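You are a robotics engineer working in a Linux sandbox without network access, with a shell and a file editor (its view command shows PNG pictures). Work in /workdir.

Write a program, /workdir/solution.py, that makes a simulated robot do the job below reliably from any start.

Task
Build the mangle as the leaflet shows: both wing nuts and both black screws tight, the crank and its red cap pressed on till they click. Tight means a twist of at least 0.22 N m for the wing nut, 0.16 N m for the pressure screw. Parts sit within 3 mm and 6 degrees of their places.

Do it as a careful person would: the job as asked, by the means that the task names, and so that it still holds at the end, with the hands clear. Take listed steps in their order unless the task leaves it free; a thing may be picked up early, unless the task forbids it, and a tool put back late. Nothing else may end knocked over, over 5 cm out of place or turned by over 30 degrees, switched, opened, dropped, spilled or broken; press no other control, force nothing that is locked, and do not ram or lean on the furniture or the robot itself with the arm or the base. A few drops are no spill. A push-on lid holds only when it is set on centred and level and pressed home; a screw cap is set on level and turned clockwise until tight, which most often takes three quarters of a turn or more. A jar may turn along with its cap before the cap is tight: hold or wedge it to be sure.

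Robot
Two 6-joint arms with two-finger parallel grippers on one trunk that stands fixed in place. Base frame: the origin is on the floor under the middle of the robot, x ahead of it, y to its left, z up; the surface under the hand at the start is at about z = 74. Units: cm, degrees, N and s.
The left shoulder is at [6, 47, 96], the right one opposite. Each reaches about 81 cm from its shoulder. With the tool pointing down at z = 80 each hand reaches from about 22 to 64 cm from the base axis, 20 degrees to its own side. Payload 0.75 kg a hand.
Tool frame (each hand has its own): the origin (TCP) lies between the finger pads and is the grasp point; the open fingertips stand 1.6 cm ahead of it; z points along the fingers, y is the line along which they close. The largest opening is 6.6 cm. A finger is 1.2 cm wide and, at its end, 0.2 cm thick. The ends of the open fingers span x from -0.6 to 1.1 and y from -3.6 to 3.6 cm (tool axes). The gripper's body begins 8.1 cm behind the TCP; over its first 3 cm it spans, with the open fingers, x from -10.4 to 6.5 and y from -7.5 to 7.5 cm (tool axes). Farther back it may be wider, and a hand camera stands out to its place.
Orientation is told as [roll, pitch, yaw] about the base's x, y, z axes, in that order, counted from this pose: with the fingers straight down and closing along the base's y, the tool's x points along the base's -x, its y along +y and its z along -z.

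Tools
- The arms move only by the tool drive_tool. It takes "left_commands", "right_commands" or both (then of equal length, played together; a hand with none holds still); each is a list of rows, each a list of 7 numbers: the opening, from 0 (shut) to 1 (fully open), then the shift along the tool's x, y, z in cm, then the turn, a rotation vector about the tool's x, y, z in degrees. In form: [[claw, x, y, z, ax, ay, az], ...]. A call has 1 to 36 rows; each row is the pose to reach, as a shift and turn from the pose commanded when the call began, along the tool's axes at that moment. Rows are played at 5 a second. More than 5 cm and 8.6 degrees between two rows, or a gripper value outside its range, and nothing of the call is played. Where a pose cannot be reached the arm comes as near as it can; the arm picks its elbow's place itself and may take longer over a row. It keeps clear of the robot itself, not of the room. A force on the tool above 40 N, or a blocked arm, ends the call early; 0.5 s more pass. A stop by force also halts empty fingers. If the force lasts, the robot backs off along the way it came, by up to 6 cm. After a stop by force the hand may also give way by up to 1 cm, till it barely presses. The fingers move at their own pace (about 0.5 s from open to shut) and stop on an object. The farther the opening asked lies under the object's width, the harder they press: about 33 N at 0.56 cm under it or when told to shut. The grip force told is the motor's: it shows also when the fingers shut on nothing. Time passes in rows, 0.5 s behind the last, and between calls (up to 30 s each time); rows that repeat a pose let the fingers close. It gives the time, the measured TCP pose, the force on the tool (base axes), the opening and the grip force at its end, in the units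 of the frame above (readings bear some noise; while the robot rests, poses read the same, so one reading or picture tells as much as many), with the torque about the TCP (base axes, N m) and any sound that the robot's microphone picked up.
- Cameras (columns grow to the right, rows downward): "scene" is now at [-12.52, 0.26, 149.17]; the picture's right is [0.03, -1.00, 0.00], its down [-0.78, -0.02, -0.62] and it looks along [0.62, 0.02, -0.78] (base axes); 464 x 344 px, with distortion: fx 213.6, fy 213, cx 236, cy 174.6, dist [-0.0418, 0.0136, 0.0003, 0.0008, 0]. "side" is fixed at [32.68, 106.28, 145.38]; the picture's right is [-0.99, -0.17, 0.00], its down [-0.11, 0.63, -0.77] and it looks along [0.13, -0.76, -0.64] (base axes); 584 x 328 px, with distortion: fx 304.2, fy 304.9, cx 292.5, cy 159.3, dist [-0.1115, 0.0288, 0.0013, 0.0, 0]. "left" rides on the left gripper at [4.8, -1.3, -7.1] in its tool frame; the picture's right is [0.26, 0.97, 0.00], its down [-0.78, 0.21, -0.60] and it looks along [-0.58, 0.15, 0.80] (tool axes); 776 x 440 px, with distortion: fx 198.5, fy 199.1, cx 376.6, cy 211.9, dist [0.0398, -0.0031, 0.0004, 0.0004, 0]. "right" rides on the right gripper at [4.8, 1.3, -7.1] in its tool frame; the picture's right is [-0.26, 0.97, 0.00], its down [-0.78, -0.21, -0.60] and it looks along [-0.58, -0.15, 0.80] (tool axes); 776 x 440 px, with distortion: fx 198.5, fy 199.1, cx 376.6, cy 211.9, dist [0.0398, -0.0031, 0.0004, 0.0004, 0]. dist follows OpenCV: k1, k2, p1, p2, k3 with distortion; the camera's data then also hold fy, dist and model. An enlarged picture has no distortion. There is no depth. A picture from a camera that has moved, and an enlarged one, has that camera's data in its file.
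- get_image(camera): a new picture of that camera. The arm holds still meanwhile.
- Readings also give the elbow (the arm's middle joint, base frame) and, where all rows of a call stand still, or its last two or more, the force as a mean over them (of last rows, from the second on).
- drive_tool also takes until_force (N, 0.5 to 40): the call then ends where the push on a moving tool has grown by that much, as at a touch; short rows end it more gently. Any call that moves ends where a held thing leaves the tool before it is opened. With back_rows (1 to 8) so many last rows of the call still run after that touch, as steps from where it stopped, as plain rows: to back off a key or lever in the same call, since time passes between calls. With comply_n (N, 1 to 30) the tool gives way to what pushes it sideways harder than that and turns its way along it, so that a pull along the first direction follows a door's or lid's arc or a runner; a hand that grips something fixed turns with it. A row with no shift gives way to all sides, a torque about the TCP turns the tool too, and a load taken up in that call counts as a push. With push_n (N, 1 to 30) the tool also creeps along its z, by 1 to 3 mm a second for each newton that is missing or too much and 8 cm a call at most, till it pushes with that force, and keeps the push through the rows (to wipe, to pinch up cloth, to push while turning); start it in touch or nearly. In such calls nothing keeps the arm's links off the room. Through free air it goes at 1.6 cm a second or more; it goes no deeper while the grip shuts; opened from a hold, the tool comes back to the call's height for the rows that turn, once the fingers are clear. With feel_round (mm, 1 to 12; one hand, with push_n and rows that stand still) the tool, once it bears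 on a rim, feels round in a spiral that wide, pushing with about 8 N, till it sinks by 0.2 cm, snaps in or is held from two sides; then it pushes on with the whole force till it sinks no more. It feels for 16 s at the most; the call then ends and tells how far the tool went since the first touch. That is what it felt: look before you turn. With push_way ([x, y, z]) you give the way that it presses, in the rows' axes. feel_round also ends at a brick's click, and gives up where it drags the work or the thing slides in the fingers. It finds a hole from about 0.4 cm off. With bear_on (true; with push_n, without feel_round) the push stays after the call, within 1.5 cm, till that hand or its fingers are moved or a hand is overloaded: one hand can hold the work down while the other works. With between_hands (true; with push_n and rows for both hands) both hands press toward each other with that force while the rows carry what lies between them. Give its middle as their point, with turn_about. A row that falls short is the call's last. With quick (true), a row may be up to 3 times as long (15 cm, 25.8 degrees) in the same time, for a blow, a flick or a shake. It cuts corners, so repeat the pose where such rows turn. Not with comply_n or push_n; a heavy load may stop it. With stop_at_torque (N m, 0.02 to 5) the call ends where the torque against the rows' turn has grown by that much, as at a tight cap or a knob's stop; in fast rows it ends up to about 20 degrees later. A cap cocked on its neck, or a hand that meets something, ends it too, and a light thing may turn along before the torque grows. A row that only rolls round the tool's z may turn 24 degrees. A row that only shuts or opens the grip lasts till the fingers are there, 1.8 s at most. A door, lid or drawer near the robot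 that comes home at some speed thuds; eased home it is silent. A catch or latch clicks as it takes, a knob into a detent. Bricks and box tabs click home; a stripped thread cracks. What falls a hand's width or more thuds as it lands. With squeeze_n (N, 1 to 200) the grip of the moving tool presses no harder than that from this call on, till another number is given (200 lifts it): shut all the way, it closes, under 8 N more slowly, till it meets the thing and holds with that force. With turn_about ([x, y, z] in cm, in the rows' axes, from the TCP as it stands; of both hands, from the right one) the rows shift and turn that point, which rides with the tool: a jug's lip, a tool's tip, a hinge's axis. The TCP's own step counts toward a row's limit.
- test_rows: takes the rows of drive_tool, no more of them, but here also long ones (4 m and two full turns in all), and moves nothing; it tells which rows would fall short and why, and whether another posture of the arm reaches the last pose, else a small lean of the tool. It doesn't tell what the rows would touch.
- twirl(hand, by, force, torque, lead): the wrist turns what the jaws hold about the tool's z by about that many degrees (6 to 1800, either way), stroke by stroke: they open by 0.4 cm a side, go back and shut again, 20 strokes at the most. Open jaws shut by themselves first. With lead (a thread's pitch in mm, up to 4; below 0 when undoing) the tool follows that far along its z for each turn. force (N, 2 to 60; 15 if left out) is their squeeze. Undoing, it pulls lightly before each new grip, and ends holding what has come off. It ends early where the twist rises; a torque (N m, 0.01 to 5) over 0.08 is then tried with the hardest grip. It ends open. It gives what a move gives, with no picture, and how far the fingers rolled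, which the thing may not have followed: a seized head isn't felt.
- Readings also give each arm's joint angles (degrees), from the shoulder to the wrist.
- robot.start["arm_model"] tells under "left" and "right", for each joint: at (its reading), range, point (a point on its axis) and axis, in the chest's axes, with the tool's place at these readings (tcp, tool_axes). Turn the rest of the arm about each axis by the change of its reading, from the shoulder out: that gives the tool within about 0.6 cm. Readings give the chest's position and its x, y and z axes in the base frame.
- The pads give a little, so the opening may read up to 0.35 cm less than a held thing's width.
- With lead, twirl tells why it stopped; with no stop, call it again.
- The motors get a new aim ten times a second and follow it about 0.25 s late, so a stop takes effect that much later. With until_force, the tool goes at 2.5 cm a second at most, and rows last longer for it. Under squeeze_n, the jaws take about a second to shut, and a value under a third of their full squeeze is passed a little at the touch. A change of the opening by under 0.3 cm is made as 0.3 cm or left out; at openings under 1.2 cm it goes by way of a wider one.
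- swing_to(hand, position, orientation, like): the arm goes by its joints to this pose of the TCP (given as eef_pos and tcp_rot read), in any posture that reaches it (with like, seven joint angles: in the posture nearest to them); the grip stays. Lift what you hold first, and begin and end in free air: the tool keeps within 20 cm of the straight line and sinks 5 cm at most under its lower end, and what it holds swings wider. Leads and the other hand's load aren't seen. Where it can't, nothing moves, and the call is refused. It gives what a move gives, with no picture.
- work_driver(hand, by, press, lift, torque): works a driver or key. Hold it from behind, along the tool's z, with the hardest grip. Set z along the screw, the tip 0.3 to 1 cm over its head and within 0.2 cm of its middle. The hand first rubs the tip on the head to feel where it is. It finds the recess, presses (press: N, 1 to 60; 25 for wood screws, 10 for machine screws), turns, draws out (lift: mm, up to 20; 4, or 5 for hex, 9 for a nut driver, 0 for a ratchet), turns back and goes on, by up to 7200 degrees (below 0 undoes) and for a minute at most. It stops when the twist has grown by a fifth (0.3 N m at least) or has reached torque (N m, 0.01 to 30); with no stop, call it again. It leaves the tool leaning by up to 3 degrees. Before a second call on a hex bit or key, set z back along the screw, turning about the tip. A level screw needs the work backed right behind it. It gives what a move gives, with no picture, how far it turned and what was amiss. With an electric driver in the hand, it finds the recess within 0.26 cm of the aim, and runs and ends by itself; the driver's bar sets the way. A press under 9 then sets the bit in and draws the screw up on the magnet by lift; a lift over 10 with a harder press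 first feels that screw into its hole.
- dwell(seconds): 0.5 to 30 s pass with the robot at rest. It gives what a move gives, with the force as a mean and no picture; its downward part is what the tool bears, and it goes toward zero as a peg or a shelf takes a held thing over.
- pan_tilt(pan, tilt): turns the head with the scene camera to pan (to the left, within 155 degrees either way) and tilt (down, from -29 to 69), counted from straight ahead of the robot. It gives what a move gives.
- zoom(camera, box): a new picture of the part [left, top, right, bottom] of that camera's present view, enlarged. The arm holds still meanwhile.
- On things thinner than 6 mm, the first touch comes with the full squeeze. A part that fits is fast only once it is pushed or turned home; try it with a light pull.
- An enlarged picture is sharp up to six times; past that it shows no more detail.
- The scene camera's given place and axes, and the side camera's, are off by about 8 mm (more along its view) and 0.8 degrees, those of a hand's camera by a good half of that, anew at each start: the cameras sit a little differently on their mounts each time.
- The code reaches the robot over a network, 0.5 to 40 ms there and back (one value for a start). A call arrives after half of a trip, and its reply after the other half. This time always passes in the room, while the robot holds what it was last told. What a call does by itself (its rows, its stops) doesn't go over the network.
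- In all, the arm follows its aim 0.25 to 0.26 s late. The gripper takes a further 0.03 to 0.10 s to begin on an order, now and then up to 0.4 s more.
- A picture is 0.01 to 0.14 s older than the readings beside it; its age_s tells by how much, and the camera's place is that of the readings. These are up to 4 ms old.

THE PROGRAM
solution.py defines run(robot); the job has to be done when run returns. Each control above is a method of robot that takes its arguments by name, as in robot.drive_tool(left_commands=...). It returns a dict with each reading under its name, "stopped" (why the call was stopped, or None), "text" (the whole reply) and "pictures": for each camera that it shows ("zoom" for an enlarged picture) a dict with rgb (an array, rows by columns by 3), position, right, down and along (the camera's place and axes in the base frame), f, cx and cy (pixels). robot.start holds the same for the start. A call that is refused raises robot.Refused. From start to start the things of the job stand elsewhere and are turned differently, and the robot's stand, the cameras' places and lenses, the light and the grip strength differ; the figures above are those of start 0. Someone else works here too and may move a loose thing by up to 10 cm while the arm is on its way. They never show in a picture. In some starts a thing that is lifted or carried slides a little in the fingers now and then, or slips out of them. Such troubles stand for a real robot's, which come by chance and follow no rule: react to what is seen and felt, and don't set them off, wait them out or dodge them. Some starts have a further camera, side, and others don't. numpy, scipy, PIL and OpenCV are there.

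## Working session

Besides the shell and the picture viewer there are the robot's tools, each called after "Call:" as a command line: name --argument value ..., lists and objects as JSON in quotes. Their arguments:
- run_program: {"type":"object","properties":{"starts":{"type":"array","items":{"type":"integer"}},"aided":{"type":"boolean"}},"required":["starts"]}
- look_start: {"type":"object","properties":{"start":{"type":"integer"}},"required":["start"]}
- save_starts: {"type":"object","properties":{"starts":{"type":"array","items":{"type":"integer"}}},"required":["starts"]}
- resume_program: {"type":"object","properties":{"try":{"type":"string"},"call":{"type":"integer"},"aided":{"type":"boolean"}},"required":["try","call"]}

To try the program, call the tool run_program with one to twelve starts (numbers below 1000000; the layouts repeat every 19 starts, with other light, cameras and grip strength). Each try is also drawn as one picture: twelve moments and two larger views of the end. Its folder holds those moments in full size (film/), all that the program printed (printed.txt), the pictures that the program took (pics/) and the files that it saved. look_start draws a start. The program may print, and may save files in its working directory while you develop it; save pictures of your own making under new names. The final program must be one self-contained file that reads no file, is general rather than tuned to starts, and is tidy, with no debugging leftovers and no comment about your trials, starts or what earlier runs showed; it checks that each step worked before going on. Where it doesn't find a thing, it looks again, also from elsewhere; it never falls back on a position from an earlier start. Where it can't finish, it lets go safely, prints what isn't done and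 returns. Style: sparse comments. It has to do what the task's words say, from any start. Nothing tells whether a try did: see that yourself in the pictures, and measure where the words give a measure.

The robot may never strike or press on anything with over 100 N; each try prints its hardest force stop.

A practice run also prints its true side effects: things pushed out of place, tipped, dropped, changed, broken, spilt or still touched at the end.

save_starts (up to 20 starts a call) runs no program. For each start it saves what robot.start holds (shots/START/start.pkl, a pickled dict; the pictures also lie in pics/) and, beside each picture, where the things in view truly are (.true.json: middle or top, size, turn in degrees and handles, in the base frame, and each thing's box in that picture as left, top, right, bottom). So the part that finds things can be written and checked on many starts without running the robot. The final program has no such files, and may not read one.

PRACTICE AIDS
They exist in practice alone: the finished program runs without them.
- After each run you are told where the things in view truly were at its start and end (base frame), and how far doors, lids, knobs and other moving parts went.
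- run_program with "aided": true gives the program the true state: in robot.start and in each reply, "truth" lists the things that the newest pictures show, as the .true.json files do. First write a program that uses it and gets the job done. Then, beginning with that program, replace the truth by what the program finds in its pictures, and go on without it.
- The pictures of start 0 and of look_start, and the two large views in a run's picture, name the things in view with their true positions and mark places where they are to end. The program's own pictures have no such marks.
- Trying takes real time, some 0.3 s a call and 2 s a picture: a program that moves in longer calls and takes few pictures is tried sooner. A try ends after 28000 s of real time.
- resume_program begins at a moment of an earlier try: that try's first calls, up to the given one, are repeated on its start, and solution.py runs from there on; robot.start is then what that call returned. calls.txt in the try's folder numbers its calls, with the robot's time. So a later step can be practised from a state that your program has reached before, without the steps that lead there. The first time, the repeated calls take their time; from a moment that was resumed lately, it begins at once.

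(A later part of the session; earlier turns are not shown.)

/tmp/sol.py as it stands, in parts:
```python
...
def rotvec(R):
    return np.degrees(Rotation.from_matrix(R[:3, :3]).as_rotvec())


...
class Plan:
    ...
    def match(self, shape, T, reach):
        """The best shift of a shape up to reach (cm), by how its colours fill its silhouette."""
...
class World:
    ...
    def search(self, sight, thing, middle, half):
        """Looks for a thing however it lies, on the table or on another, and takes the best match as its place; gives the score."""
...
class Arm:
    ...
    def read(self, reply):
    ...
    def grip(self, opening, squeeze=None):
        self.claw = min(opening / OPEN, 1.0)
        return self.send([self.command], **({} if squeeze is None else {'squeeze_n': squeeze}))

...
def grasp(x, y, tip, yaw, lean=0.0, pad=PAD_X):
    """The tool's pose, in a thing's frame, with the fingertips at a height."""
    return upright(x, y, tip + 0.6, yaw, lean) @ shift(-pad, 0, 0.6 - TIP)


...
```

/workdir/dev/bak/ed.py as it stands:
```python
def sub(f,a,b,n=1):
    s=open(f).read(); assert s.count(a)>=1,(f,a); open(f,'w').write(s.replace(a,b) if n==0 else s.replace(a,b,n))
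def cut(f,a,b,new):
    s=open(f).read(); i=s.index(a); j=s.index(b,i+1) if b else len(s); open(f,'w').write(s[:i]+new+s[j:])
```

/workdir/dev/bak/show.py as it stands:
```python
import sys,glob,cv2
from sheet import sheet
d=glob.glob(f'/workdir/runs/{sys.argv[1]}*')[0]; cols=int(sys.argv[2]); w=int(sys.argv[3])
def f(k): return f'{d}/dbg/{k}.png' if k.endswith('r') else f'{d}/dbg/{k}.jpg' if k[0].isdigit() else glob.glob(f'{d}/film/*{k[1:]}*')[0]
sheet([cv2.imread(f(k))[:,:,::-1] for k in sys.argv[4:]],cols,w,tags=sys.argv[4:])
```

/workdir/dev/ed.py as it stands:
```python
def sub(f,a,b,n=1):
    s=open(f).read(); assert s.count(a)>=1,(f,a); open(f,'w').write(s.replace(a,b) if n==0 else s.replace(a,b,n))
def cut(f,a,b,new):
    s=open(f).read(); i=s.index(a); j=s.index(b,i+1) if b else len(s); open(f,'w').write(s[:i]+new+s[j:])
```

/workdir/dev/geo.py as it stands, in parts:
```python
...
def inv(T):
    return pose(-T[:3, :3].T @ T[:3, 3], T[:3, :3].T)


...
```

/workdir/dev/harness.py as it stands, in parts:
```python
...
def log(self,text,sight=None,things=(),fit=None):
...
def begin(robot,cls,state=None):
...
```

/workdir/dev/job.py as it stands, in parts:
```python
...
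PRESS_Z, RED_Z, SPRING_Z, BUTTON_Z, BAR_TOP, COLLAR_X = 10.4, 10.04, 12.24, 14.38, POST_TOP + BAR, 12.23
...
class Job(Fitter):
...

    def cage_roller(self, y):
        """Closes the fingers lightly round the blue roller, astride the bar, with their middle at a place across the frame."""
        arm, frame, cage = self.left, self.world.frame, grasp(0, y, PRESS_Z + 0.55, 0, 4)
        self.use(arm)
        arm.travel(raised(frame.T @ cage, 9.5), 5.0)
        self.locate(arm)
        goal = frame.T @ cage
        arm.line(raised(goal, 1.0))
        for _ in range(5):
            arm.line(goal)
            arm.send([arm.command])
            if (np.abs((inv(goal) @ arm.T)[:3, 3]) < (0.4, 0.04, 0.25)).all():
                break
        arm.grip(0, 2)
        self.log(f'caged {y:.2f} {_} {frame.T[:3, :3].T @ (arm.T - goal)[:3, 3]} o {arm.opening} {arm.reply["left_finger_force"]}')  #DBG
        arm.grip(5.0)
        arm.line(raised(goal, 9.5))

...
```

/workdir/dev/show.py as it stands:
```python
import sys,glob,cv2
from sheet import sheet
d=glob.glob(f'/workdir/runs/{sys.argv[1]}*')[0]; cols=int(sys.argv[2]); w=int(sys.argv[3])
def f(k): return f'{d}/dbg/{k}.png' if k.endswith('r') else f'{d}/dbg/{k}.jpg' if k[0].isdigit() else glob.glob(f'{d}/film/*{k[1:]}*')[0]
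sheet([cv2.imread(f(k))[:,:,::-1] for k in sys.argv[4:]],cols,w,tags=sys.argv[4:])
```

Call:
run_program --starts '[11,12,15,17]' --aided true

```text
start 11: the program ran to its end; ended at 1474 s after 1025 calls; force stops 0; side effects: none; picture: runs/065_start11/film.png
truly, at the start (base frame, cm): mangle frame middle [46.4, 33.4, 83.8], turned -88.0 degrees; drip pan middle [55.2, 0.7, 75.0], turned -103.0 degrees; drive roller middle [47.6, 51.7, 76.8], turned -92.0 degrees; pressure roller middle [46.5, 59.4, 76.8], turned -92.0 degrees; top bar middle [28.7, 35.0, 75.3], turned -97.0 degrees; brass bearing middle [29.2, 16.4, 75.1], turned -84.0 degrees; sliding bearing middle [36.0, 15.1, 75.7], turned -85.0 degrees; coil spring middle [47.1, 15.5, 75.4], turned -77.0 degrees; spring button middle [26.9, 3.9, 74.7], turned -79.0 degrees; feed board middle [34.4, 70.3, 74.5], turned 1.0 degrees; brass bearing middle [26.9, 11.4, 75.1], turned -101.0 degrees; sliding bearing middle [40.5, 5.3, 75.7], turned -74.0 degrees; coil spring middle [35.4, 9.5, 75.4], turned -86.0 degrees; spring button middle [26.3, -1.8, 74.7], turned -97.0 degrees; feed board middle [49.5, 83.1, 74.5], turned -25.0 degrees; wing nut middle [41.3, 15.5, 75.0], turned 8.0 degrees
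truly, at the end (base frame, cm): mangle frame middle [36.8, 34.6, 83.8], turned -97.0 degrees; drip pan middle [36.7, 34.6, 76.6], turned -97.0 degrees; drive roller middle [36.5, 33.4, 80.4], turned 173.0 degrees; pressure roller middle [36.9, 34.7, 84.3], turned 173.0 degrees; top bar middle [36.9, 34.6, 91.9], turned -96.0 degrees; brass bearing middle [37.9, 45.2, 79.7], turned -97.0 degrees; sliding bearing middle [38.0, 45.1, 85.6], turned -97.0 degrees; coil spring middle [35.6, 24.2, 87.5], turned -45.0 degrees; spring button middle [38.1, 45.1, 89.0], turned -43.0 degrees; feed board middle [42.4, 33.9, 81.7], turned 83.0 degrees; brass bearing middle [35.5, 24.2, 79.7], turned -97.0 degrees; sliding bearing middle [35.6, 24.2, 85.6], turned -97.0 degrees; coil spring middle [38.1, 45.1, 87.5], turned -29.0 degrees; spring button middle [35.7, 24.2, 89.0], turned -63.0 degrees; feed board middle [31.2, 35.3, 81.7], turned -97.0 degrees; wing nut middle [34.9, 45.4, 92.8], turned 48.0 degrees
real 2146

start 12: the program ran to its end; ended at 1906 s after 1273 calls; force stops 0; side effects: none; picture: runs/065_start12/film.png
truly, at the start (base frame, cm): mangle frame middle [56.2, 8.6, 83.8], turned -101.0 degrees; drip pan middle [66.7, -19.8, 75.0], turned -103.0 degrees; drive roller middle [48.0, 29.2, 76.8], turned -79.0 degrees; pressure roller middle [45.1, 36.4, 76.8], turned -79.0 degrees; top bar middle [36.9, 7.2, 75.3], turned -99.0 degrees; brass bearing middle [30.8, -8.9, 75.1], turned -94.0 degrees; sliding bearing middle [37.9, -9.8, 75.7], turned -97.0 degrees; coil spring middle [50.8, -11.6, 75.4], turned -92.0 degrees; spring button middle [31.8, -21.6, 74.7], turned -57.0 degrees; feed board middle [52.1, 47.1, 74.5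], turned -2.0 degrees; brass bearing middle [32.1, -16.2, 75.1], turned -75.0 degrees; sliding bearing middle [40.7, -15.4, 75.7], turned -72.0 degrees; coil spring middle [39.6, -24.0, 75.4], turned -75.0 degrees; spring button middle [34.5, -29.3, 74.7], turned -72.0 degrees; feed board middle [54.7, 57.0, 74.5], turned -8.0 degrees; wing nut middle [45.2, -9.6, 75.0], turned 1.0 degrees
truly, at the end (base frame, cm): mangle frame middle [36.1, 12.0, 83.8], turned -105.0 degrees; drip pan middle [36.1, 12.1, 76.6], turned -105.0 degrees; drive roller middle [35.7, 10.8, 80.4], turned 165.0 degrees; pressure roller middle [35.9, 12.1, 84.3], turned 165.0 degrees; top bar middle [36.1, 12.0, 91.9], turned -105.0 degrees; brass bearing middle [38.8, 22.3, 79.7], turned 75.0 degrees; sliding bearing middle [38.8, 22.2, 85.6], turned 75.0 degrees; coil spring middle [38.9, 22.1, 87.5], turned 56.0 degrees; spring button middle [39.0, 22.1, 89.0], turned 168.0 degrees; feed board middle [41.5, 10.5, 81.7], turned 75.0 degrees; brass bearing middle [33.4, 2.0, 79.7], turned 75.0 degrees; sliding bearing middle [33.3, 2.0, 85.6], turned 75.0 degrees; coil spring middle [33.5, 1.9, 87.5], turned 52.0 degrees; spring button middle [33.5, 1.9, 89.0], turned 154.0 degrees; feed board middle [30.6, 13.5, 81.7], turned -105.0 degrees; wing nut middle [35.8, 23.0, 92.8], turned -148.0 degrees
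real 2458

start 15: the program ran to its end; ended at 1383 s after 961 calls; force stops 0; side effects: none; picture: runs/065_start15/film.png
truly, at the start (base frame, cm): mangle frame middle [56.1, 30.5, 83.8], turned -97.0 degrees; drip pan middle [57.3, -7.7, 75.0], turned -82.0 degrees; drive roller middle [52.2, 48.6, 76.8], turned -91.0 degrees; pressure roller middle [50.9, 56.3, 76.8], turned -91.0 degrees; top bar middle [34.8, 31.5, 75.3], turned -100.0 degrees; brass bearing middle [31.7, 12.6, 75.1], turned -89.0 degrees; sliding bearing middle [39.8, 15.3, 75.7], turned -93.0 degrees; coil spring middle [38.8, 0.4, 75.4], turned -88.0 degrees; spring button middle [32.9, 2.2, 74.7], turned -116.0 degrees; feed board middle [60.2, 66.1, 74.5], turned 7.0 degrees; brass bearing middle [31.6, 7.4, 75.1], turned -69.0 degrees; sliding bearing middle [39.4, 10.5, 75.7], turned -86.0 degrees; coil spring middle [43.6, 0.7, 75.4], turned -67.0 degrees; spring button middle [34.4, -2.6, 74.7], turned -116.0 degrees; feed board middle [58.6, 79.5, 74.5], turned 2.0 degrees; wing nut middle [55.6, 7.3, 75.0], turned 5.0 degrees
truly, at the end (base frame, cm): mangle frame middle [42.4, 30.0, 83.8], turned -95.0 degrees; drip pan middle [42.3, 30.1, 76.6], turned -95.0 degrees; drive roller middle [42.2, 28.7, 80.4], turned 175.0 degrees; pressure roller middle [42.4, 30.0, 84.3], turned 175.0 degrees; top bar middle [42.4, 30.0, 91.9], turned -95.0 degrees; brass bearing middle [43.3, 40.5, 79.7], turned -95.0 degrees; sliding bearing middle [43.3, 40.4, 85.6], turned -95.0 degrees; coil spring middle [43.3, 40.3, 87.5], turned -49.0 degrees; spring button middle [43.3, 40.4, 89.0], turned -60.0 degrees; feed board middle [48.0, 29.4, 81.7], turned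 85.0 degrees; brass bearing middle [41.4, 19.6, 79.7], turned -95.0 degrees; sliding bearing middle [41.5, 19.6, 85.6], turned -95.0 degrees; coil spring middle [41.6, 19.5, 87.5], turned -30.0 degrees; spring button middle [41.6, 19.6, 89.0], turned -60.0 degrees; feed board middle [36.7, 30.4, 81.7], turned -95.0 degrees; wing nut middle [44.6, 19.2, 92.8], turned 45.0 degrees
real 2013

start 17: the program ran to its end; ended at 1708 s after 1151 calls; force stops 0; side effects: none; picture: runs/065_start17/film.png
truly, at the start (base frame, cm): mangle frame middle [47.5, 35.0, 83.8], turned -90.0 degrees; drip pan middle [64.8, 3.7, 75.0], turned -91.0 degrees; drive roller middle [48.3, 54.1, 76.8], turned -77.0 degrees; pressure roller middle [45.1, 61.2, 76.8], turned -77.0 degrees; top bar middle [30.3, 32.9, 75.3], turned -88.0 degrees; brass bearing middle [29.6, 14.8, 75.1], turned -84.0 degrees; sliding bearing middle [36.2, 17.0, 75.7], turned -85.0 degrees; coil spring middle [27.8, 4.5, 75.4], turned -65.0 degrees; spring button middle [40.0, 6.7, 74.7], turned -113.0 degrees; feed board middle [44.4, 71.7, 74.5], turned 1.0 degrees; brass bearing middle [27.0, 9.0, 75.1], turned -84.0 degrees; sliding bearing middle [46.9, 3.6, 75.7], turned -75.0 degrees; coil spring middle [33.1, -0.6, 75.4], turned -86.0 degrees; spring button middle [38.9, -0.1, 74.7], turned -104.0 degrees; feed board middle [41.2, 80.4, 74.5], turned -1.0 degrees; wing nut middle [42.6, 16.9, 75.0], turned 1.0 degrees
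truly, at the end (base frame, cm): mangle frame middle [36.9, 32.2, 83.8], turned -99.0 degrees; drip pan middle [36.8, 32.2, 76.6], turned 81.0 degrees; drive roller middle [36.6, 30.9, 80.4], turned 171.0 degrees; pressure roller middle [37.0, 32.4, 84.3], turned 171.0 degrees; top bar middle [36.9, 32.1, 91.9], turned -99.0 degrees; brass bearing middle [38.4, 42.6, 79.7], turned -99.0 degrees; sliding bearing middle [38.5, 42.6, 85.6], turned 81.0 degrees; coil spring middle [38.5, 42.6, 87.5], turned -40.0 degrees; spring button middle [38.5, 42.5, 89.0], turned -62.0 degrees; feed board middle [42.4, 31.3, 81.7], turned 81.0 degrees; brass bearing middle [35.2, 21.9, 79.7], turned -99.0 degrees; sliding bearing middle [35.2, 21.9, 85.6], turned -99.0 degrees; coil spring middle [35.1, 21.9, 87.5], turned -31.0 degrees; spring button middle [34.9, 21.9, 89.0], turned -50.0 degrees; feed board middle [31.3, 33.1, 81.7], turned -99.0 degrees; wing nut middle [35.4, 43.0, 92.8], turned 63.0 degrees
v/job.py", line 561, in right_springs
    raise Trouble('the springs still lean')
world.Trouble: the springs still lean

real 2305
```

```bash
cd /workdir/dev; python an.py 065
```

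```text
===== 065_start11
30 shift top bar by left {[38] stopped=stopped in row 2 (left hand): the held thing left the t} |recover top bar near [29.72 34.39 74. ] |search top bar 0.74 [28.85 35.24 74. ] [0. -0. 1.] |search top bar 0.75 [28.82 35.21 74. ] [-0. 0. 1.] <9>
43 shift top bar by left holds0.71[-0.13 0.21 0.13]<11> =prepare@59
59 shift pan by left 24
77 pan 15 locate 0.45 n 358[0.34 -0. 0.07]<18> S0.68/0.57<19> =put_pan@103
103 walk [46.38 33.55 -87.13] reach -3.5 goal [35. 35.55 -100. ] 4.7 w-5.1 w2.0 w3.3 w4.9 w3.9 =walk_frame@171
171 brass 12 h5.8 S0.65/0.06
197 brass h4.4 S0.74/0.06
225 drive roller 19 S0.65/0.73<50> S0.66/0.45
252 blue roller 15 locate 0.33 n 321[0.03 -0.05 0.02]<54> S0.88/0.24
276 red 24 h0.4 holds0.65[0.17 0.27 -1.96]<62> S0.47/0.26
303 red h0.4 S0.55/0.14 =put_red@333
333 spring S0.63/0.37
356 spring S0.59/0.25
380 button holds0.64[0.03 -0.06 2.83]<90> rub-0.31 S0.71/0.36
405 button rub-0.26 S0.68/0.32 =put_buttons@429
429 top bar rub-0.36 S0.72/0.17 =put_bar@460
460 shift wing nut by left 12
475 wing nut holds0.37[-0.08 0.14 2.45]<113> holds0.37[-0. 0. 0.05]<115> rub-0.65 turns 6.16 
556 wing nut turns 6.10 =put_nuts@634
634 carry by left 12 spot[0.36, 0.44]<121> S0.50/0.09 turns 3.99 
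697 carry by left 24 S0.55/0.08 turns 4.00 =put_screws@759
759 board h0.2 S0.61/0.16
786 board h0.2 S0.66/0.26 =put_boards@811
811 shift crank by right miss[-0.16 0.36 -0.27] holds0.62[-0.04 -0.01 -0.02]<154>
827 crank 30 shaft0.39[-0.04 6.35] rub-1.0 p6 p9 p12 p15 p18 p6 p9 p12 p15 {[872] heard=snap} p18
874 shift cap by left 12
888 cap 20 holds0.78[0.03 0.17 -8.81]<165> shaft0.54[-0.12 6.42] rub-0.74 {[911] heard=snap} p6 =put_cap@915 B-1:-0.35 cage B-1:-0.34 cage B-1:-0.33 cage B-1:-0.34 cage B-1:-0.35 cage B-1:-0.34 cage B-1:-0.36 cage B-1:-0.35 cage B-1:0.07 B1:0.10
===== 065_start12
29 shift top bar by left holds0.73[-0.01 0.79 -0.13]<9> =prepare@43
43 shift pan by right 12
60 pan 15 S0.66/0.20 =put_pan@85
85 walk [56.34 8.08 -101.6 ] reach -14.5 goal [35. 12.08 -90. ] 0.9 {[95] stopped=stopped in row 6 (left hand): the held thing left the t} locate failed 0.21 n 1089 <19><19> |recover frame near [51.12 9.19 74. ] |search frame 0.46 [53.11 8.95 74. ] [-0. 0. 1.] |search frame 0.46 [53.12 8.97 74. ] [-0. 0. 1.] <20>
104 walk [53.12 8.97 -87.28] reach -12.7 goal [35. 11.97 -90. ] 0.8 w-12.3 {[125] stopped=stopped in row 6 (left hand): the held thing left the } locate failed 0.19 n 884 <24><24> |recover frame near [41.63 6.59 74. ] |search frame 0.49 [48.92 8.56 74. ] [-0. -0. 1.] |search frame 0.51 [48.93 8.54 74. ] [0. 0. 1.] <25>
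134 walk [48.93 8.54 -69.71] reach -11.1 goal [37. 12.54 -105. ] 1.4 w-11.3 w-6.0 w-7.1 w-5.2 w-2.3 w-0.7 w-0.6 w0.3 w-0.7 w-1.4
288 walk [36.56 11.7 -105.68] reach 1.0 goal [36.56 11.7 -105.68] 1.0 =walk_frame@288
288 brass 24 h3.8 S0.69/0.08
318 shift brass by left 35
332 brass h4.4 holds0.59[0.11 0.11 -3.73]<61> S0.74/0.10
359 drive roller 19 S0.67/0.20
383 blue roller 19 S0.87/0.33
408 shift red by right
425 red 12 h0.4 holds0.38[0.02 0.96 14.63]<82> holds0.65[0.36 0.25 -8.71]<84> S0.51/0.07
457 shift red by right
472 red 12 h0.4 S0.65/0.34 =put_red@500
500 shift spring by right
511 shift spring by right
527 spring rub-0.72 S0.60/0.70<105> S0.71/0.34
556 shift spring by right
566 shift spring by right
574 shift spring by right
589 spring S0.64/0.32
614 shift button by right
630 button rub-0.51 S0.71/0.20
656 shift button by right
671 button holds0.61[0.12 -0.22 0.92]<132> rub-0.48 S0.71/0.30 =put_buttons@699
699 top bar holds0.58[-0.11 0.48 -0.23]<140> S0.74/0.20 =put_bar@729
729 shift wing nut by right
745 wing nut holds0.47[0.01 0.1 0.52]<148> turns 6.11 
832 shift wing nut by right
849 wing nut miss[-0.17 0.01 -0.33] turns 6.13 =put_nuts@930
930 carry by right 12 spot[0.42, 0.48]<158> locate 0.39 n 634[0.02 0.16 0.01]<159> locate 0.39 n 597[0. 0.01 -0.02]<161> S0.48/0.12
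957 carry by left S0.49/0.20 turns 4.01 
1024 carry by right 12 spot[0.39, 0.46]<174> locate 0.39 n 639[0.01 0.09 -0.02]<175> S0.47/0.11 turns 4.03 =put_screws@1089
1089 board h0.2 {[1101] stopped=stopped in row 8 (left hand): the held thing left the} |recover board near [54.23 46.82 74. ] |search board 0.82 [53.41 44.91 74. ] [-0. 0. 1.] |search board 0.82 [53.42 44.91 74. ] [-0. 0. 1.] <184>
1106 board h0.2 S0.62/0.12
1133 board h0.2 rub-0.62 S0.63/0.13 =put_boards@1162
1162 shift crank by right
1176 crank 20 locate 0.55 n 420[-0.29 -0.04 0.03]<203> shaft0.41[0.06 6.52] rub-0.97 p6 p9 p12 p15 {[1207] heard=snap} p18
1211 cap 20 holds0.7[0.14 0.03 -2.83]<211> shaft0.61[0.03 6.46] p6 p9 p12 {[1240] heard=snap} p15 =put_cap@1244 B-1:-0.30 cage B-1:0.19 B1:0.11
===== 065_start15
30 shift top bar by left =prepare@47
47 shift pan by right 12
66 shift pan by left 35
83 pan 15 locate 0.38 n 458[-0.05 0.03 0.13]<18> S0.63/0.44 =put_pan@108
108 walk [56.73 29.19 -97.71] reach -5.5 goal [46. 30.19 -105. ] 4.7 w-10.0
124 shift red by left holds0.68[0.2 -0.07 -3.49]<23>
154 walk [49.56 26.86 -62.1 ] reach -13.9 goal [44. 29.86 -95. ] 3.6 w5.2 =walk_frame@169
169 brass h5.2 S0.54/0.08
196 brass h4.4 S0.63/0.09
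224 drive roller 19 locate 0.36 n 143[0. 0. 0.]<43> S0.66/0.53<48>
249 blue roller 15 locate 0.32 n 438[0.12 0.04 0.02]<50> S0.87/0.38
271 red h0.4 S0.50/0.24
299 red 24 h0.4 S0.45/0.12 =put_red@327
327 spring rub-0.48 S0.56/0.58<76>
353 spring 12 S0.61/0.28
375 button rub-0.58 S0.68/0.29
402 button holds0.63[0.12 -0.1 2.6 ]<93> rub-0.3 S0.69/0.34 =put_buttons@426
426 top bar S0.71/0.15 =put_bar@456
456 wing nut turns 6.11 
535 shift wing nut by left 24 spot[0.47, 0.45]<110>
550 wing nut locate 0.39 n 535[0.02 -0.12 0.04]<113> turns 6.12 =put_nuts@630
630 carry by left 35 S0.60/0.15 turns 4.00 
694 carry by left 45 spot[0.44, 0.44]<125> S0.61/0.21 turns 3.98 =put_screws@753
753 board h0.2 S0.58/0.07
785 shift board by left 12
799 board h0.2 rub-0.36 S0.69/0.14 =put_boards@825
825 shift crank by right
840 crank 20 shaft0.42[-0.18 6.39] rub-0.94 p6 p9 p12 p15 p18 p6 p9 p12 p15 p18 {[890] heard=snap} p21
892 shift cap by left 12
910 cap 20 shaft0.54[-0.09 6.45] holds0.65[0.01 0.05 -3.69]<165> rub-0.64 p6 {[934] heard=snap} p9 =put_cap@938 B-1:-0.30 cage B-1:0.04 B1:0.07
===== 065_start17
30 shift top bar by left holds0.68[-0.06 0.23 -0.4 ]<9> =prepare@47
47 shift pan by left 35 holds0.57[0.28 -0.13 -4.71]<11>
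65 pan 15 locate 0.54 n 789[0.08 -0.26 -0.11]<12> S0.77/0.12 =put_pan@91
91 walk [47.61 34.96 -90.51] reach -4.1 goal [41. 32.96 -100. ] 4.2 w-7.6 w-8.6
120 shift red by left 12 w2.1 w6.7 =walk_frame@163
163 brass 12 h5.8 S0.61/0.14
190 brass h4.4 S0.76/0.09
220 drive roller 15 locate 0.36 n 330[0. 0. 0.]<43> holds0.83[0. -0.03 -3.05]<46> S0.66/0.35
247 blue roller 15 locate 0.34 n 321[0.04 -0.15 0.07]<50> S0.85/0.35
271 red h0.4 S0.65/0.25
297 red 12 h0.4 spot[0.00, 0.00]<63> |recover red bearing near [46.94 3.48 74. ] |search red bearing 0.72 [52.26 7.16 74. ] [-0. -0. 1.] |search red bearing 0.77 [52.28 7.16 74. ] [0. 0. 1.] <64>
303 red 12 h0.4 S0.58/0.28 =put_red@333
333 spring S0.60/0.23
356 spring holds0.61[0.1 0.17 -4.51]<81> S0.60/0.26
379 button holds0.65[0.03 -0.05 3.41]<88> rub-0.22 rub-0.71 S0.67/0.18
407 button holds0.61[0.1 -0.09 2.83]<95> rub-0.1 rub-0.66 S0.71/0.37 =put_buttons@434
434 top bar rub-0.5 S0.72/0.15 =put_bar@462
462 shift wing nut by left 24
477 wing nut rub-0.62 turns 6.12 
569 wing nut locate 0.39 n 435[0.01 -0.05 -0.02]<117> rub-0.62 turns 6.13 =put_nuts@659
659 carry by left 24 S0.58/0.12 turns 3.98 
726 carry by left 35 rub0.09 S0.60/0.18 turns 4.03 =put_screws@799
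799 board h0.2 S0.54/0.10
831 board h0.2 rub-0.24 rub-0.57 S0.63/0.19 =put_boards@858
858 shift crank by right
875 crank 20 holds0.52[0.09 0.05 0.23]<156> shaft0.41[-0.11 6.51] rub-0.56 p6 p9 p12 p15 {[908] heard=snap} p18
912 shift cap by left
929 cap 20 holds0.68[0.07 -0.02 -3.27]<163> shaft0.58[-0.03 6.42] rub-0.44 p6 {[955] heard=snap} p9 =put_cap@959 B-1:-0.33 cage B-1:-0.10 B1:-0.36 cage B-1:-0.02 B1:-0.35 cage B-1:0.01 B1:-0.32 cage B-1:-0.07 B1:-0.36 cage B-1:0.01 B1:-0.37 cage B-1:0.01 B1:-0.38 cage B-1:-0.23 B1:-0.36 cage B-1:0.03 B1:-0.38 cage B-1:-0.10 B1:-0.37 cage
world.Trouble: the springs still lean
```

```bash
cd /workdir/dev; cat stk; ./lg 065_start17 "saved put_cap" | grep -a "stack\|caged\|button" | sed 's/frame \[.*\] [-0-9.]* | //; s/drip pan[^|]*| //; s/brass bearing[^|]*| //g; s/feed board[^|]*| //g; s/top bar[^|]*| //; s/wing nut.*//; s/coil spring/S/g; s/spring button/B/g; s/sliding bearin/R/g; s/pressure rolle/P/; s/drive roller/D/' | cut -c1-260 | head -24
```

```text
#!/bin/bash
grep -av "locate" $(ls -d /workdir/runs/$1*|head -1)/log.txt | sed 's/sliding bearin/red/g; s/coil spring/spr/g; s/spring button/but/g; s/pressure rolle/blue/; s/ 1[0135]\.[0-9]0 t/ t/g; s/ -\?10\.[3-7][0-9] / /g; s/frame [^|]*|//; s/ drip pan[^|]*|//; s/ drive rol[^|]*|//; s/ brass bea[^|]*|\?//g; s/| spr [^|]*//g; s/  */ /g' | cut -c1-220
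[963 1377s] button -1 0.61 n 166 -0.33 [5.67 -2.52 0. ] <167>
[963 1377s] stack D 1.32 0.01 6.40 t90 | P -0.23 0.17 10.30 t90 | top bar 0.10 0.02
[975 1391s] caged -0.13 3 [-0.02 -0.05 0.16] o 3.68 4.1
[980 1398s] button -1 0.66 n 176 -0.10 [3.09 -2.54 0. ] <170>
[980 1398s] stack D 1.33 -0.09 6.40 t90 | P -0.21 0.07 10.30 t90 | top bar 0.10 0.0
[984 1408s] button 1 0.66 n 152 -0.36 [6.34 3.01 -0. ] <172>
[984 1408s] stack D 1.33 -0.09 6.40 t90 | P -0.21 0.07 10.30 t90 | top bar 0.10 0.0
[991 1423s] caged -0.16 0 [-0.11 -0.1 -0.12] o 3.91 3.1
[996 1429s] button -1 0.68 n 174 -0.02 [2.53 -2.72 0. ] <175>
[996 1429s] stack D 1.33 -0.09 6.40 t90 | P -0.21 0.07 10.30 t90 | top bar 0.10 0.0
[1000 1440s] button 1 0.67 n 156 -0.35 [6.42 3.14 -0. ] <177>
[1000 1440s] stack D 1.33 -0.09 6.40 t90 | P -0.21 0.07 10.30 t90 | top bar 0.10 0.
[1011 1458s] caged -0.19 2 [-0.08 0. 0. ] o 3.85 3.2
[1016 1464s] button -1 0.63 n 175 0.01 [1.53 -2.76 0. ] <180>
[1016 1464s] stack D 1.33 -0.09 6.40 t90 | P -0.21 0.07 10.30 t90 | top bar 0.10 0.
[1020 1474s] button 1 0.64 n 158 -0.32 [6.6 3.08 -0. ] <182>
[1020 1474s] stack D 1.33 -0.09 6.40 t90 | P -0.21 0.07 10.30 t90 | top bar 0.10 0.
[1029 1494s] caged -0.20 1 [-0.07 0.01 0.25] o 3.64 3.9
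[1034 1501s] button -1 0.66 n 175 -0.07 [2.88 -2.81 0. ] <185>
[1034 1501s] stack D 1.33 -0.09 6.40 t90 | P -0.21 0.07 10.30 t90 | top bar 0.10 0.
[1038 1511s] button 1 0.68 n 153 -0.36 [6.7 3.21 -0. ] <187>
[1038 1511s] stack D 1.33 -0.09 6.40 t90 | P -0.21 0.07 10.30 t90 | top bar 0.10 0.
[1045 1526s] caged -0.20 0 [0.02 0.05 -0.02] o 3.86 1.2
[1050 1532s] button -1 0.66 n 175 0.01 [1.71 -2.73 0. ] <190>
```

```bash
cd /workdir/dev; ./lg 065_start11 "saved put_cap" | grep -a "stack\|caged\|button" | sed 's/frame \[.*\] [-0-9.]* | //; s/drip pan[^|]*| //; s/brass bearing[^|]*| //g; s/feed board[^|]*| //g; s/top bar[^|]*| //; s/wing nut.*//; s/coil spring/S/g; s/spring button/B/g; s/sliding bearin/R/g; s/pressure rolle/P/; s/drive roller/D/' | cut -c1-260 | sed -n '1,6p;19,30p'
```

```text
[919 1316s] button -1 0.62 n 153 -0.35 [6.15 -2.79 0. ] <169>
[919 1316s] stack D 1.22 -0.05 6.40 t90 | P -0.02 0.20 10.30 t90 | top bar -0.01 0.
[925 1326s] caged -0.13 0 [-0.06 -0.03 -0.26] o 3.92 3.3
[930 1332s] button -1 0.61 n 155 -0.34 [6.1 -2.76 0. ] <172>
[930 1332s] stack D 1.22 -0.05 6.40 t90 | P -0.02 0.20 10.30 t90 | top bar -0.01 0.
[936 1341s] caged -0.16 0 [-0.03 0.04 -0.06] o 3.89 2.6
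[997 1423s] button -1 0.63 n 151 -0.36 [5.01 -2.75 0. ] <187>
[997 1423s] stack D 1.23 -0.15 6.40 t90 | P -0.11 0.09 10.30 t90 | top bar -0.01 0.
[1003 1435s] caged -0.20 0 [0.09 0.04 0.03] o 3.83 3.5
[1008 1441s] button -1 0.63 n 153 -0.35 [6.29 -2.95 0. ] <190>
[1008 1441s] stack D 1.23 -0.15 6.40 t90 | P -0.11 0.09 10.30 t90 | top bar -0.01 0
[1014 1450s] caged -0.20 0 [0. 0.08 -0.06] o 3.87 2.3
[1019 1457s] button -1 0.64 n 175 0.07 [1.06 -3.08 -0. ] <193>
[1019 1457s] stack D 1.23 -0.15 6.40 t90 | P -0.11 0.09 10.30 t90 | top bar -0.01 0
[1023 1468s] button 1 0.62 n 175 0.10 [0.96 3.67 0. ] <195>
[1023 1468s] stack D 1.23 -0.15 6.40 t90 | P -0.11 0.09 10.30 t90 | top bar -0.01 0
```

```bash
cd /workdir/dev; cat > stk <<'E'
#!/usr/bin/env python3
# stk RUN [from] : where the rollers and the spring stacks truly are across the frame
import sys,glob,re
d=sorted(glob.glob(f'/workdir/runs/{sys.argv[1]}*'))[0]; t=open(d+'/log.txt').read()
if len(sys.argv)>2: t=t[t.index(sys.argv[2]):]
last=''
for l in t.split('\n'):
    x=re.sub(r'^\[\d+ \d+s\] +','',l)
    if x.startswith('stack'):
        items=[i.strip().rsplit(' ',4) for i in x.split('|')[1:]]
        S={'drive roller':'D','pressure rolle':'P','sliding bearin':'R','coil spring':'S','spring button':'B','brass bearing':'b'}
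        o=' '.join(f"{S[i[0]]}{'' if S[i[0]] in 'DP' else '+' if float(i[1])>0 else '-'}({i[1]+' ' if S[i[0]] in 'DP' else ''}{i[2]}{'' if S[i[0]] in 'DP' else ' '+i[4]})" for i in sorted((i for i in items if i[0] in S),key=lambda i:(S[i[0]] not in 'DP',float(i[1])>0,float(i[3]))))
        if o!=last: print('   ',o)
        last=o
    elif re.match('caged|button|===|seated (spring|button|top|blue|red)|turns',x): print(re.sub(r' +',' ',x)[:70])
E
./stk 065_start17 "saved put_brass" | head -60; ./stk 065_start11 "saved put_cap"
```

```text
    D(1.61 0.05) b-(-0.05 t0) b+(-0.04 t0)
    D(1.61 0.05) P(0.08 0.11) b-(-0.05 t0) b+(-0.04 t0)
seated blue roller 0.85 off 0.35
=== saved put_rollers at call 271
    D(1.61 0.05) P(0.08 0.11) b-(-0.05 t0) R-(-0.13 t6) b+(-0.04 t0)
seated red bearing 0.65 off 0.25
    D(1.61 0.05) P(0.08 0.11) b-(-0.05 t0) R-(-0.13 t9) b+(-0.05 t0) R+(-0.05 t9)
seated red bearing 0.58 off 0.28
=== saved put_red at call 333
    D(1.61 0.05) P(0.08 0.11) b-(-0.05 t0) R-(-0.03 t5) S-(-0.23 t5) b+(-0.05 t0) R+(0.05 t4)
seated spring 0.60 off 0.23
    D(1.61 0.05) P(0.08 0.11) b-(-0.05 t0) R-(-0.03 t5) S-(-0.23 t5) b+(-0.05 t0) R+(0.05 t5) S+(-0.15 t5)
seated spring 0.60 off 0.26
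=== saved put_springs at call 379
    D(1.63 -0.05) P(0.18 0.13) b-(-0.05 t0) R-(-0.03 t3) S-(-0.11 t3) B-(-0.11 t3) b+(-0.04 t0) R+(-0.05 t8) S+(-0.15 t8)
seated button 0.67 off 0.18
    D(1.63 -0.05) P(0.18 0.13) b-(-0.05 t0) R-(-0.03 t6) S-(-0.21 t6) B-(-0.31 t6) b+(-0.04 t0) R+(-0.04 t8) S+(-0.14 t8) B+(-0.33 t8)
seated button 0.71 off 0.37
=== saved put_buttons at call 434
seated top bar 0.72 off 0.15
=== saved put_bar at call 462
turns 6.12 True
    D(1.63 -0.05) P(0.18 0.13) b-(-0.15 t0) R-(-0.03 t6) S-(-0.21 t6) B-(-0.31 t6) b+(-0.04 t0) R+(-0.04 t7) S+(-0.14 t7) B+(-0.33 t7)
turns 6.13 True
=== saved put_nuts at call 659
turns 3.98 True
    D(1.64 -0.14) P(0.18 0.13) b-(-0.15 t0) R-(-0.03 t6) S-(-0.21 t6) B-(-0.31 t6) b+(-0.04 t0) R+(-0.04 t7) S+(-0.14 t7) B+(-0.33 t7)
turns 4.03 True
=== saved put_screws at call 799
    D(1.64 -0.14) P(0.18 0.13) b-(-0.15 t0) R-(-0.03 t6) S-(-0.21 t7) B-(-0.31 t7) b+(-0.04 t0) R+(-0.04 t7) S+(-0.14 t7) B+(-0.33 t7)
=== saved put_boards at call 858
=== saved put_crank at call 912
=== saved put_cap at call 959
button -1 0.61 n 166 -0.33 [ 5.67 -2.52 0. ] <167>
    P(-0.23 0.17) D(1.32 0.01) b-(-0.15 t0) R-(-0.05 t6) S-(-0.24 t6) B-(-0.34 t6) b+(0.03 t0) R+(-0.07 t7) S+(-0.17 t7) B+(-0.36 t7)
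caged -0.13 3 [-0.02 -0.05 0.16] o 3.68 4.1
button -1 0.66 n 176 -0.10 [ 3.09 -2.54 0. ] <170>
    P(-0.21 0.07) D(1.33 -0.09) b-(-0.15 t0) R-(-0.05 t3) S-(-0.05 t3) B-(-0.13 t3) b+(0.03 t0) R+(-0.07 t7) S+(-0.17 t7) B+(-0.36 t7)
button 1 0.66 n 152 -0.36 [ 6.34 3.01 -0. ] <172>
caged -0.16 0 [-0.11 -0.1 -0.12] o 3.91 3.1
button -1 0.68 n 174 -0.02 [ 2.53 -2.72 0. ] <175>
button 1 0.67 n 156 -0.35 [ 6.42 3.14 -0. ] <177>
caged -0.19 2 [-0.08 0. 0. ] o 3.85 3.2
button -1 0.63 n 175 0.01 [ 1.53 -2.76 0. ] <180>
    P(-0.21 0.07) D(1.33 -0.09) b-(-0.15 t0) R-(-0.05 t2) S-(-0.05 t2) B-(-0.03 t2) b+(0.03 t0) R+(0.03 t7) S+(-0.17 t7) B+(-0.36 t7)
button 1 0.64 n 158 -0.32 [ 6.6 3.08 -0. ] <182>
caged -0.20 1 [-0.07 0.01 0.25] o 3.64 3.9
button -1 0.66 n 175 -0.07 [ 2.88 -2.81 0. ] <185>
    P(-0.21 0.07) D(1.33 -0.09) b-(-0.15 t0) R-(-0.05 t3) S-(-0.05 t3) B-(-0.13 t3) b+(0.03 t0) R+(-0.07 t7) S+(-0.17 t7) B+(-0.36 t7)
button 1 0.68 n 153 -0.36 [ 6.7 3.21 -0. ] <187>
caged -0.20 0 [ 0.02 0.05 -0.02] o 3.86 1.2
button -1 0.66 n 175 0.01 [ 1.71 -2.73 0. ] <190>
    P(-0.21 0.07) D(1.33 -0.09) b-(-0.15 t0) R-(-0.05 t2) S-(-0.05 t2) B-(-0.03 t2) b+(0.03 t0) R+(-0.07 t7) S+(-0.17 t7) B+(-0.36 t7)
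button 1 0.67 n 150 -0.37 [ 6.91 3.15 -0. ] <192>
caged -0.20 3 [-0.09 0.03 -0.25] o 3.93 4.2
button -1 0.66 n 175 0.01 [ 1.6 -2.68 0. ] <195>
    P(-0.21 0.07) D(1.33 -0.09) b-(-0.15 t0) R-(-0.05 t1) S-(-0.05 t1) B-(-0.03 t1) b+(0.03 t0) R+(-0.07 t7) S+(-0.17 t7) B+(-0.36 t7)
button 1 0.68 n 143 -0.38 [ 6.75 3.32 -0. ] <197>
caged -0.20 0 [ 0.03 -0.03 -0.11] o 3.91 1.9
button -1 0.62 n 167 -0.23 [ 4.59 -2.76 0. ] <200>
button -1 0.62 n 153 -0.35 [ 6.15 -2.79 0. ] <169>
    P(-0.02 0.20) D(1.22 -0.05) b-(-0.19 t0) R-(-0.09 t7) S-(-0.29 t7) B-(-0.40 t7) b+(0.08 t0) R+(0.08 t6) S+(-0.02 t6) B+(-0.22 t6)
caged -0.13 0 [-0.06 -0.03 -0.26] o 3.92 3.3
button -1 0.61 n 155 -0.34 [ 6.1 -2.76 0. ] <172>
    P(-0.02 0.20) D(1.22 -0.05) b-(-0.19 t0) R-(-0.09 t7) S-(-0.29 t7) B-(-0.40 t7) b+(0.08 t0) R+(0.08 t7) S+(-0.02 t7) B+(-0.22 t7)
caged -0.16 0 [-0.03 0.04 -0.06] o 3.89 2.6
button -1 0.61 n 158 -0.33 [ 6.07 -2.77 0. ] <175>
caged -0.19 4 [0.01 0.04 0.08] o 3.78 2.6
button -1 0.62 n 154 -0.34 [ 5.97 -2.82 0. ] <178>
    P(-0.01 0.10) D(1.22 -0.05) b-(-0.20 t0) R-(-0.09 t7) S-(-0.29 t7) B-(-0.40 t7) b+(0.08 t0) R+(0.08 t2) S+(0.08 t2) B+(0.08 t2)
caged -0.20 0 [-0.06 0.06 -0.05] o 3.87 3.9
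button -1 0.63 n 154 -0.35 [ 6.22 -2.84 0. ] <181>
    P(-0.02 0.20) D(1.23 -0.15) b-(-0.20 t0) R-(-0.09 t7) S-(-0.29 t7) B-(-0.40 t7) b+(0.08 t0) R+(0.08 t6) S+(-0.02 t6) B+(-0.22 t6)
caged -0.20 0 [ 0.09 0.09 -0.09] o 3.89 3.6
button -1 0.63 n 154 -0.34 [ 6.15 -2.81 0. ] <184>
    P(-0.02 0.20) D(1.23 -0.15) b-(-0.20 t0) R-(-0.09 t7) S-(-0.29 t7) B-(-0.40 t7) b+(-0.02 t0) R+(0.08 t6) S+(-0.02 t6) B+(-0.22 t6)
caged -0.20 2 [-0.05 0.01 0.04] o 3.81 3.4
button -1 0.63 n 151 -0.36 [ 5.01 -2.75 0. ] <187>
    P(-0.11 0.09) D(1.23 -0.15) b-(-0.20 t0) R-(-0.09 t6) S-(-0.19 t6) B-(-0.40 t6) b+(-0.02 t0) R+(0.08 t3) S+(0.08 t3) B+(0.08 t3)
caged -0.20 0 [0.09 0.04 0.03] o 3.83 3.5
button -1 0.63 n 153 -0.35 [ 6.29 -2.95 0. ] <190>
    P(-0.11 0.09) D(1.23 -0.15) b-(-0.20 t0) R-(-0.09 t7) S-(-0.29 t7) B-(-0.40 t7) b+(-0.02 t0) R+(0.08 t2) S+(0.08 t2) B+(0.18 t2)
caged -0.20 0 [ 0. 0.08 -0.06] o 3.87 2.3
button -1 0.64 n 175 0.07 [ 1.06 -3.08 -0. ] <193>
    P(-0.11 0.09) D(1.23 -0.15) b-(-0.20 t0) R-(-0.09 t1) S-(0.01 t1) B-(0.01 t1) b+(-0.02 t0) R+(0.08 t1) S+(0.08 t1) B+(0.18 t1)
button 1 0.62 n 175 0.10 [0.96 3.67 0. ] <195>
=== saved right_springs at call 1023
```

```bash
cd /workdir/dev; python - <<'E'
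from ed import *
sub('job.py','def cage_roller(self, y):','def cage_roller(self, y, skew=0.0, squeeze=2):')
sub('job.py','grasp(0, y, PRESS_Z + 0.55, 0, 4)','grasp(0, y, PRESS_Z + 0.55, skew, 4)')
sub('job.py','''        arm.grip(0, 2)
        self.log(f'caged {y:.2f} {_}''','''        arm.grip(0, squeeze)
        self.log(f'caged {y:.2f} {skew:.1f} {squeeze} {_} {rotvec(arm.T @ inv(goal))[2]:.1f}''')
E
cat > exp.py <<'E'
# exp.py RUN STATE 'python lines using J' -> development solution.py
import sys,glob,re
d=glob.glob(f'/workdir/runs/{sys.argv[1]}*')[0]
print(d.split('/')[-1],re.search(f'saved {sys.argv[2]} at call (\\d+)',open(d+'/log.txt').read())[1])
body=''.join('    '+l+'\n' for l in sys.argv[3].split('\n'))
open('/workdir/solution.py','w').write(f'''import sys; sys.path.insert(0,'/workdir/dev')
from job import *
import harness
@harness.guard
def run(robot):
    J=harness.begin(robot,Job,'{d}/state_{sys.argv[2]}.pkl')
{body}''')
E
python exp.py 065_start17 put_cap 'for a in [(-0.1,0,8),(-0.1,0,8),(0.35,0,10),(-0.05,0,10),(-0.1,0,10),(-0.35,0,10),(0.05,0,10),(0.1,0,10),(0.35,0,10),(0,0,25),(-0.05,0,25),(-0.35,0,10),(0,0,25),(0,2,25),(0,-2,25),(0,0,25)]:
    J.cage_roller(*a); J.button_offset(-1)'
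```

```text
065_start17 959
```

Call:
resume_program --try "065_start17" --call 959 --aided true

```text
start 17: the program ran to its end; ended at 1639 s after 207 calls; force stops 0; side effects: none; picture: runs/066_start17/film.png
truly, at the start (base frame, cm): mangle frame middle [47.5, 35.0, 83.8], turned -90.0 degrees; drip pan middle [64.8, 3.7, 75.0], turned -91.0 degrees; drive roller middle [48.3, 54.1, 76.8], turned -77.0 degrees; pressure roller middle [45.1, 61.2, 76.8], turned -77.0 degrees; top bar middle [30.3, 32.9, 75.3], turned -88.0 degrees; brass bearing middle [29.6, 14.8, 75.1], turned -84.0 degrees; sliding bearing middle [36.2, 17.0, 75.7], turned -85.0 degrees; coil spring middle [27.8, 4.5, 75.4], turned -65.0 degrees; spring button middle [40.0, 6.7, 74.7], turned -113.0 degrees; feed board middle [44.4, 71.7, 74.5], turned 1.0 degrees; brass bearing middle [27.0, 9.0, 75.1], turned -84.0 degrees; sliding bearing middle [46.9, 3.6, 75.7], turned -75.0 degrees; coil spring middle [33.1, -0.6, 75.4], turned -86.0 degrees; spring button middle [38.9, -0.1, 74.7], turned -104.0 degrees; feed board middle [41.2, 80.4, 74.5], turned -1.0 degrees; wing nut middle [42.6, 16.9, 75.0], turned 1.0 degrees
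truly, at the end (base frame, cm): mangle frame middle [36.9, 32.2, 83.8], turned -99.0 degrees; drip pan middle [36.8, 32.2, 76.6], turned 81.0 degrees; drive roller middle [36.6, 30.9, 80.4], turned 171.0 degrees; pressure roller middle [37.1, 32.4, 84.3], turned 171.0 degrees; top bar middle [36.9, 32.1, 91.9], turned -99.0 degrees; brass bearing middle [38.4, 42.6, 79.7], turned -99.0 degrees; sliding bearing middle [38.5, 42.6, 85.6], turned 81.0 degrees; coil spring middle [38.4, 42.6, 87.5], turned -40.0 degrees; spring button middle [38.1, 42.6, 89.0], turned -62.0 degrees; feed board middle [42.4, 31.3, 81.7], turned 81.0 degrees; brass bearing middle [35.2, 21.9, 79.7], turned -99.0 degrees; sliding bearing middle [35.3, 21.9, 85.6], turned -99.0 degrees; coil spring middle [35.1, 21.9, 87.5], turned -31.0 degrees; spring button middle [34.9, 21.9, 89.0], turned -50.0 degrees; feed board middle [31.3, 33.1, 81.7], turned -99.0 degrees; wing nut middle [35.4, 43.0, 92.8], turned 63.0 degrees
real 250
```

```bash
cd /workdir/dev; ./stk 066 | grep -v "^button" | sed 's/b[-+]([^)]*) //g; s/S[-+]([^)]*) //g'
```

```text
caged -0.10 0.0 8 2 -0.1 [ 0.12 0.02 -0.08] o 3.91 9.8
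    P(-0.23 0.17) D(1.32 0.01) R-(-0.05 t7) B-(-0.34 t7) R+(-0.07 t7) B+(-0.36 t7)
caged -0.10 0.0 8 0 0.3 [ 0.06 0.05 -0.08] o 3.86 5.1
    P(-0.23 0.17) D(1.33 -0.09) R-(-0.05 t6) B-(-0.34 t6) R+(0.03 t7) B+(-0.36 t7)
caged 0.35 0.0 10 4 -0.0 [-0.09 -0.28 -0.08] o 3.84 10.0
    P(-0.23 0.17) D(1.32 0.01) R-(-0.05 t7) B-(-0.44 t7) R+(0.03 t7) B+(-0.36 t7)
caged -0.05 0.0 10 2 0.5 [ 0.14 0.02 -0.12] o 3.91 9.8
caged -0.10 0.0 10 0 -0.1 [ 0.01 -0.07 -0.15] o 3.91 8.9
    P(-0.23 0.17) D(1.32 0.01) R-(-0.05 t7) B-(-0.44 t7) R+(0.03 t3) B+(-0.05 t3)
caged -0.35 0.0 10 0 0.0 [-0.05 0.04 -0.16] o 3.88 9.7
    P(-0.20 -0.03) D(1.33 -0.09) R-(-0.05 t3) B-(-0.24 t3) R+(0.03 t5) B+(-0.27 t5)
caged 0.05 0.0 10 0 0.0 [-0.08 -0.06 -0.18] o 3.91 10.2
    P(-0.23 0.17) D(1.32 0.01) R-(-0.05 t7) B-(-0.44 t7) R+(0.03 t7) B+(-0.36 t7)
caged 0.10 0.0 10 1 0.2 [ 0. -0.1 0.05] o 3.75 9.4
    P(-0.23 0.17) D(1.32 0.01) R-(-0.05 t7) B-(-0.44 t7) R+(-0.07 t7) B+(-0.36 t7)
caged 0.35 0.0 10 1 -0.4 [ 0.12 -0.32 -0.05] o 3.84 8.4
caged 0.00 0.0 25 0 0.1 [-0.06 -0.05 -0.08] o 3.84 23.2
    P(-0.23 0.17) D(1.32 0.01) R-(-0.05 t7) B-(-0.44 t7) R+(0.03 t7) B+(-0.36 t7)
caged -0.05 0.0 25 0 0.2 [ 0.03 0.01 -0.07] o 3.84 22.2
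    P(-0.23 0.17) D(1.33 -0.09) R-(-0.05 t7) B-(-0.44 t7) R+(0.03 t7) B+(-0.36 t7)
caged -0.35 0.0 10 1 -0.1 [0.07 0.17 0.06] o 3.77 8.7
caged 0.00 0.0 25 1 -0.1 [ 0.04 0.01 -0.11] o 3.84 22.3
caged 0.00 2.0 25 0 -0.0 [ 0.03 -0.02 -0.14] o 3.92 23.1
    P(-0.23 0.17) D(1.33 -0.09) R-(-0.05 t7) B-(-0.44 t7) R+(-0.07 t7) B+(-0.36 t7)
caged 0.00 -2.0 25 1 0.2 [0.09 0. 0.2 ] o 3.63 22.7
caged 0.00 0.0 25 2 -0.2 [ 0.05 -0.06 0.14] o 3.67 22.6
    P(-0.23 0.17) D(1.33 -0.09) R-(-0.05 t7) B-(-0.44 t7) R+(0.03 t7) B+(-0.36 t7)
```

```bash
cd /workdir/dev; python show.py 065_start17 2 700 172r 180r; grep -n "'spring'\|'button'\|'screw'\|'red bearing'\|KNOB_Z" shapes.py | cut -c1-220
```

```text
115:KNOB_Z, KNOB_TOP = 4.9, 6.02
119:    lobe = np.array([(k * (x - d), j * y, z) for z, d in ((KNOB_Z, 0), (KNOB_TOP - 0.12, 0), (KNOB_TOP, 0.12))
121:    return Shape([apply(turn(0, 0, 60 * k), lobe) for k in range(3)] + [lathe([(0, 0.26), (0.12, 0.38), (KNOB_Z, 0.38)], n=12)],
180:    'screw': Kind(screw_shape(), 'black', 60, 2, (SCREW_REST,)),
182:    'red bearing': Kind(Shape([s * (1, 1, -1) + (0, 0, 2.2) for s in cheeks()]
187:    'button': Kind(Shape([lathe([(0.72, 1.1), (1.4, 1.1), (1.5, 1.0)], n=24), lathe([(0, 0.42), (0.2, 0.62), (0.72, 0.62)])],
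189:    'spring': Kind(Shape([lathe([(0, 0.85), (0.12, 0.97), (2.7, 0.97), (2.82, 0.85)], n=24)], step=0.08, colours='steel',
```

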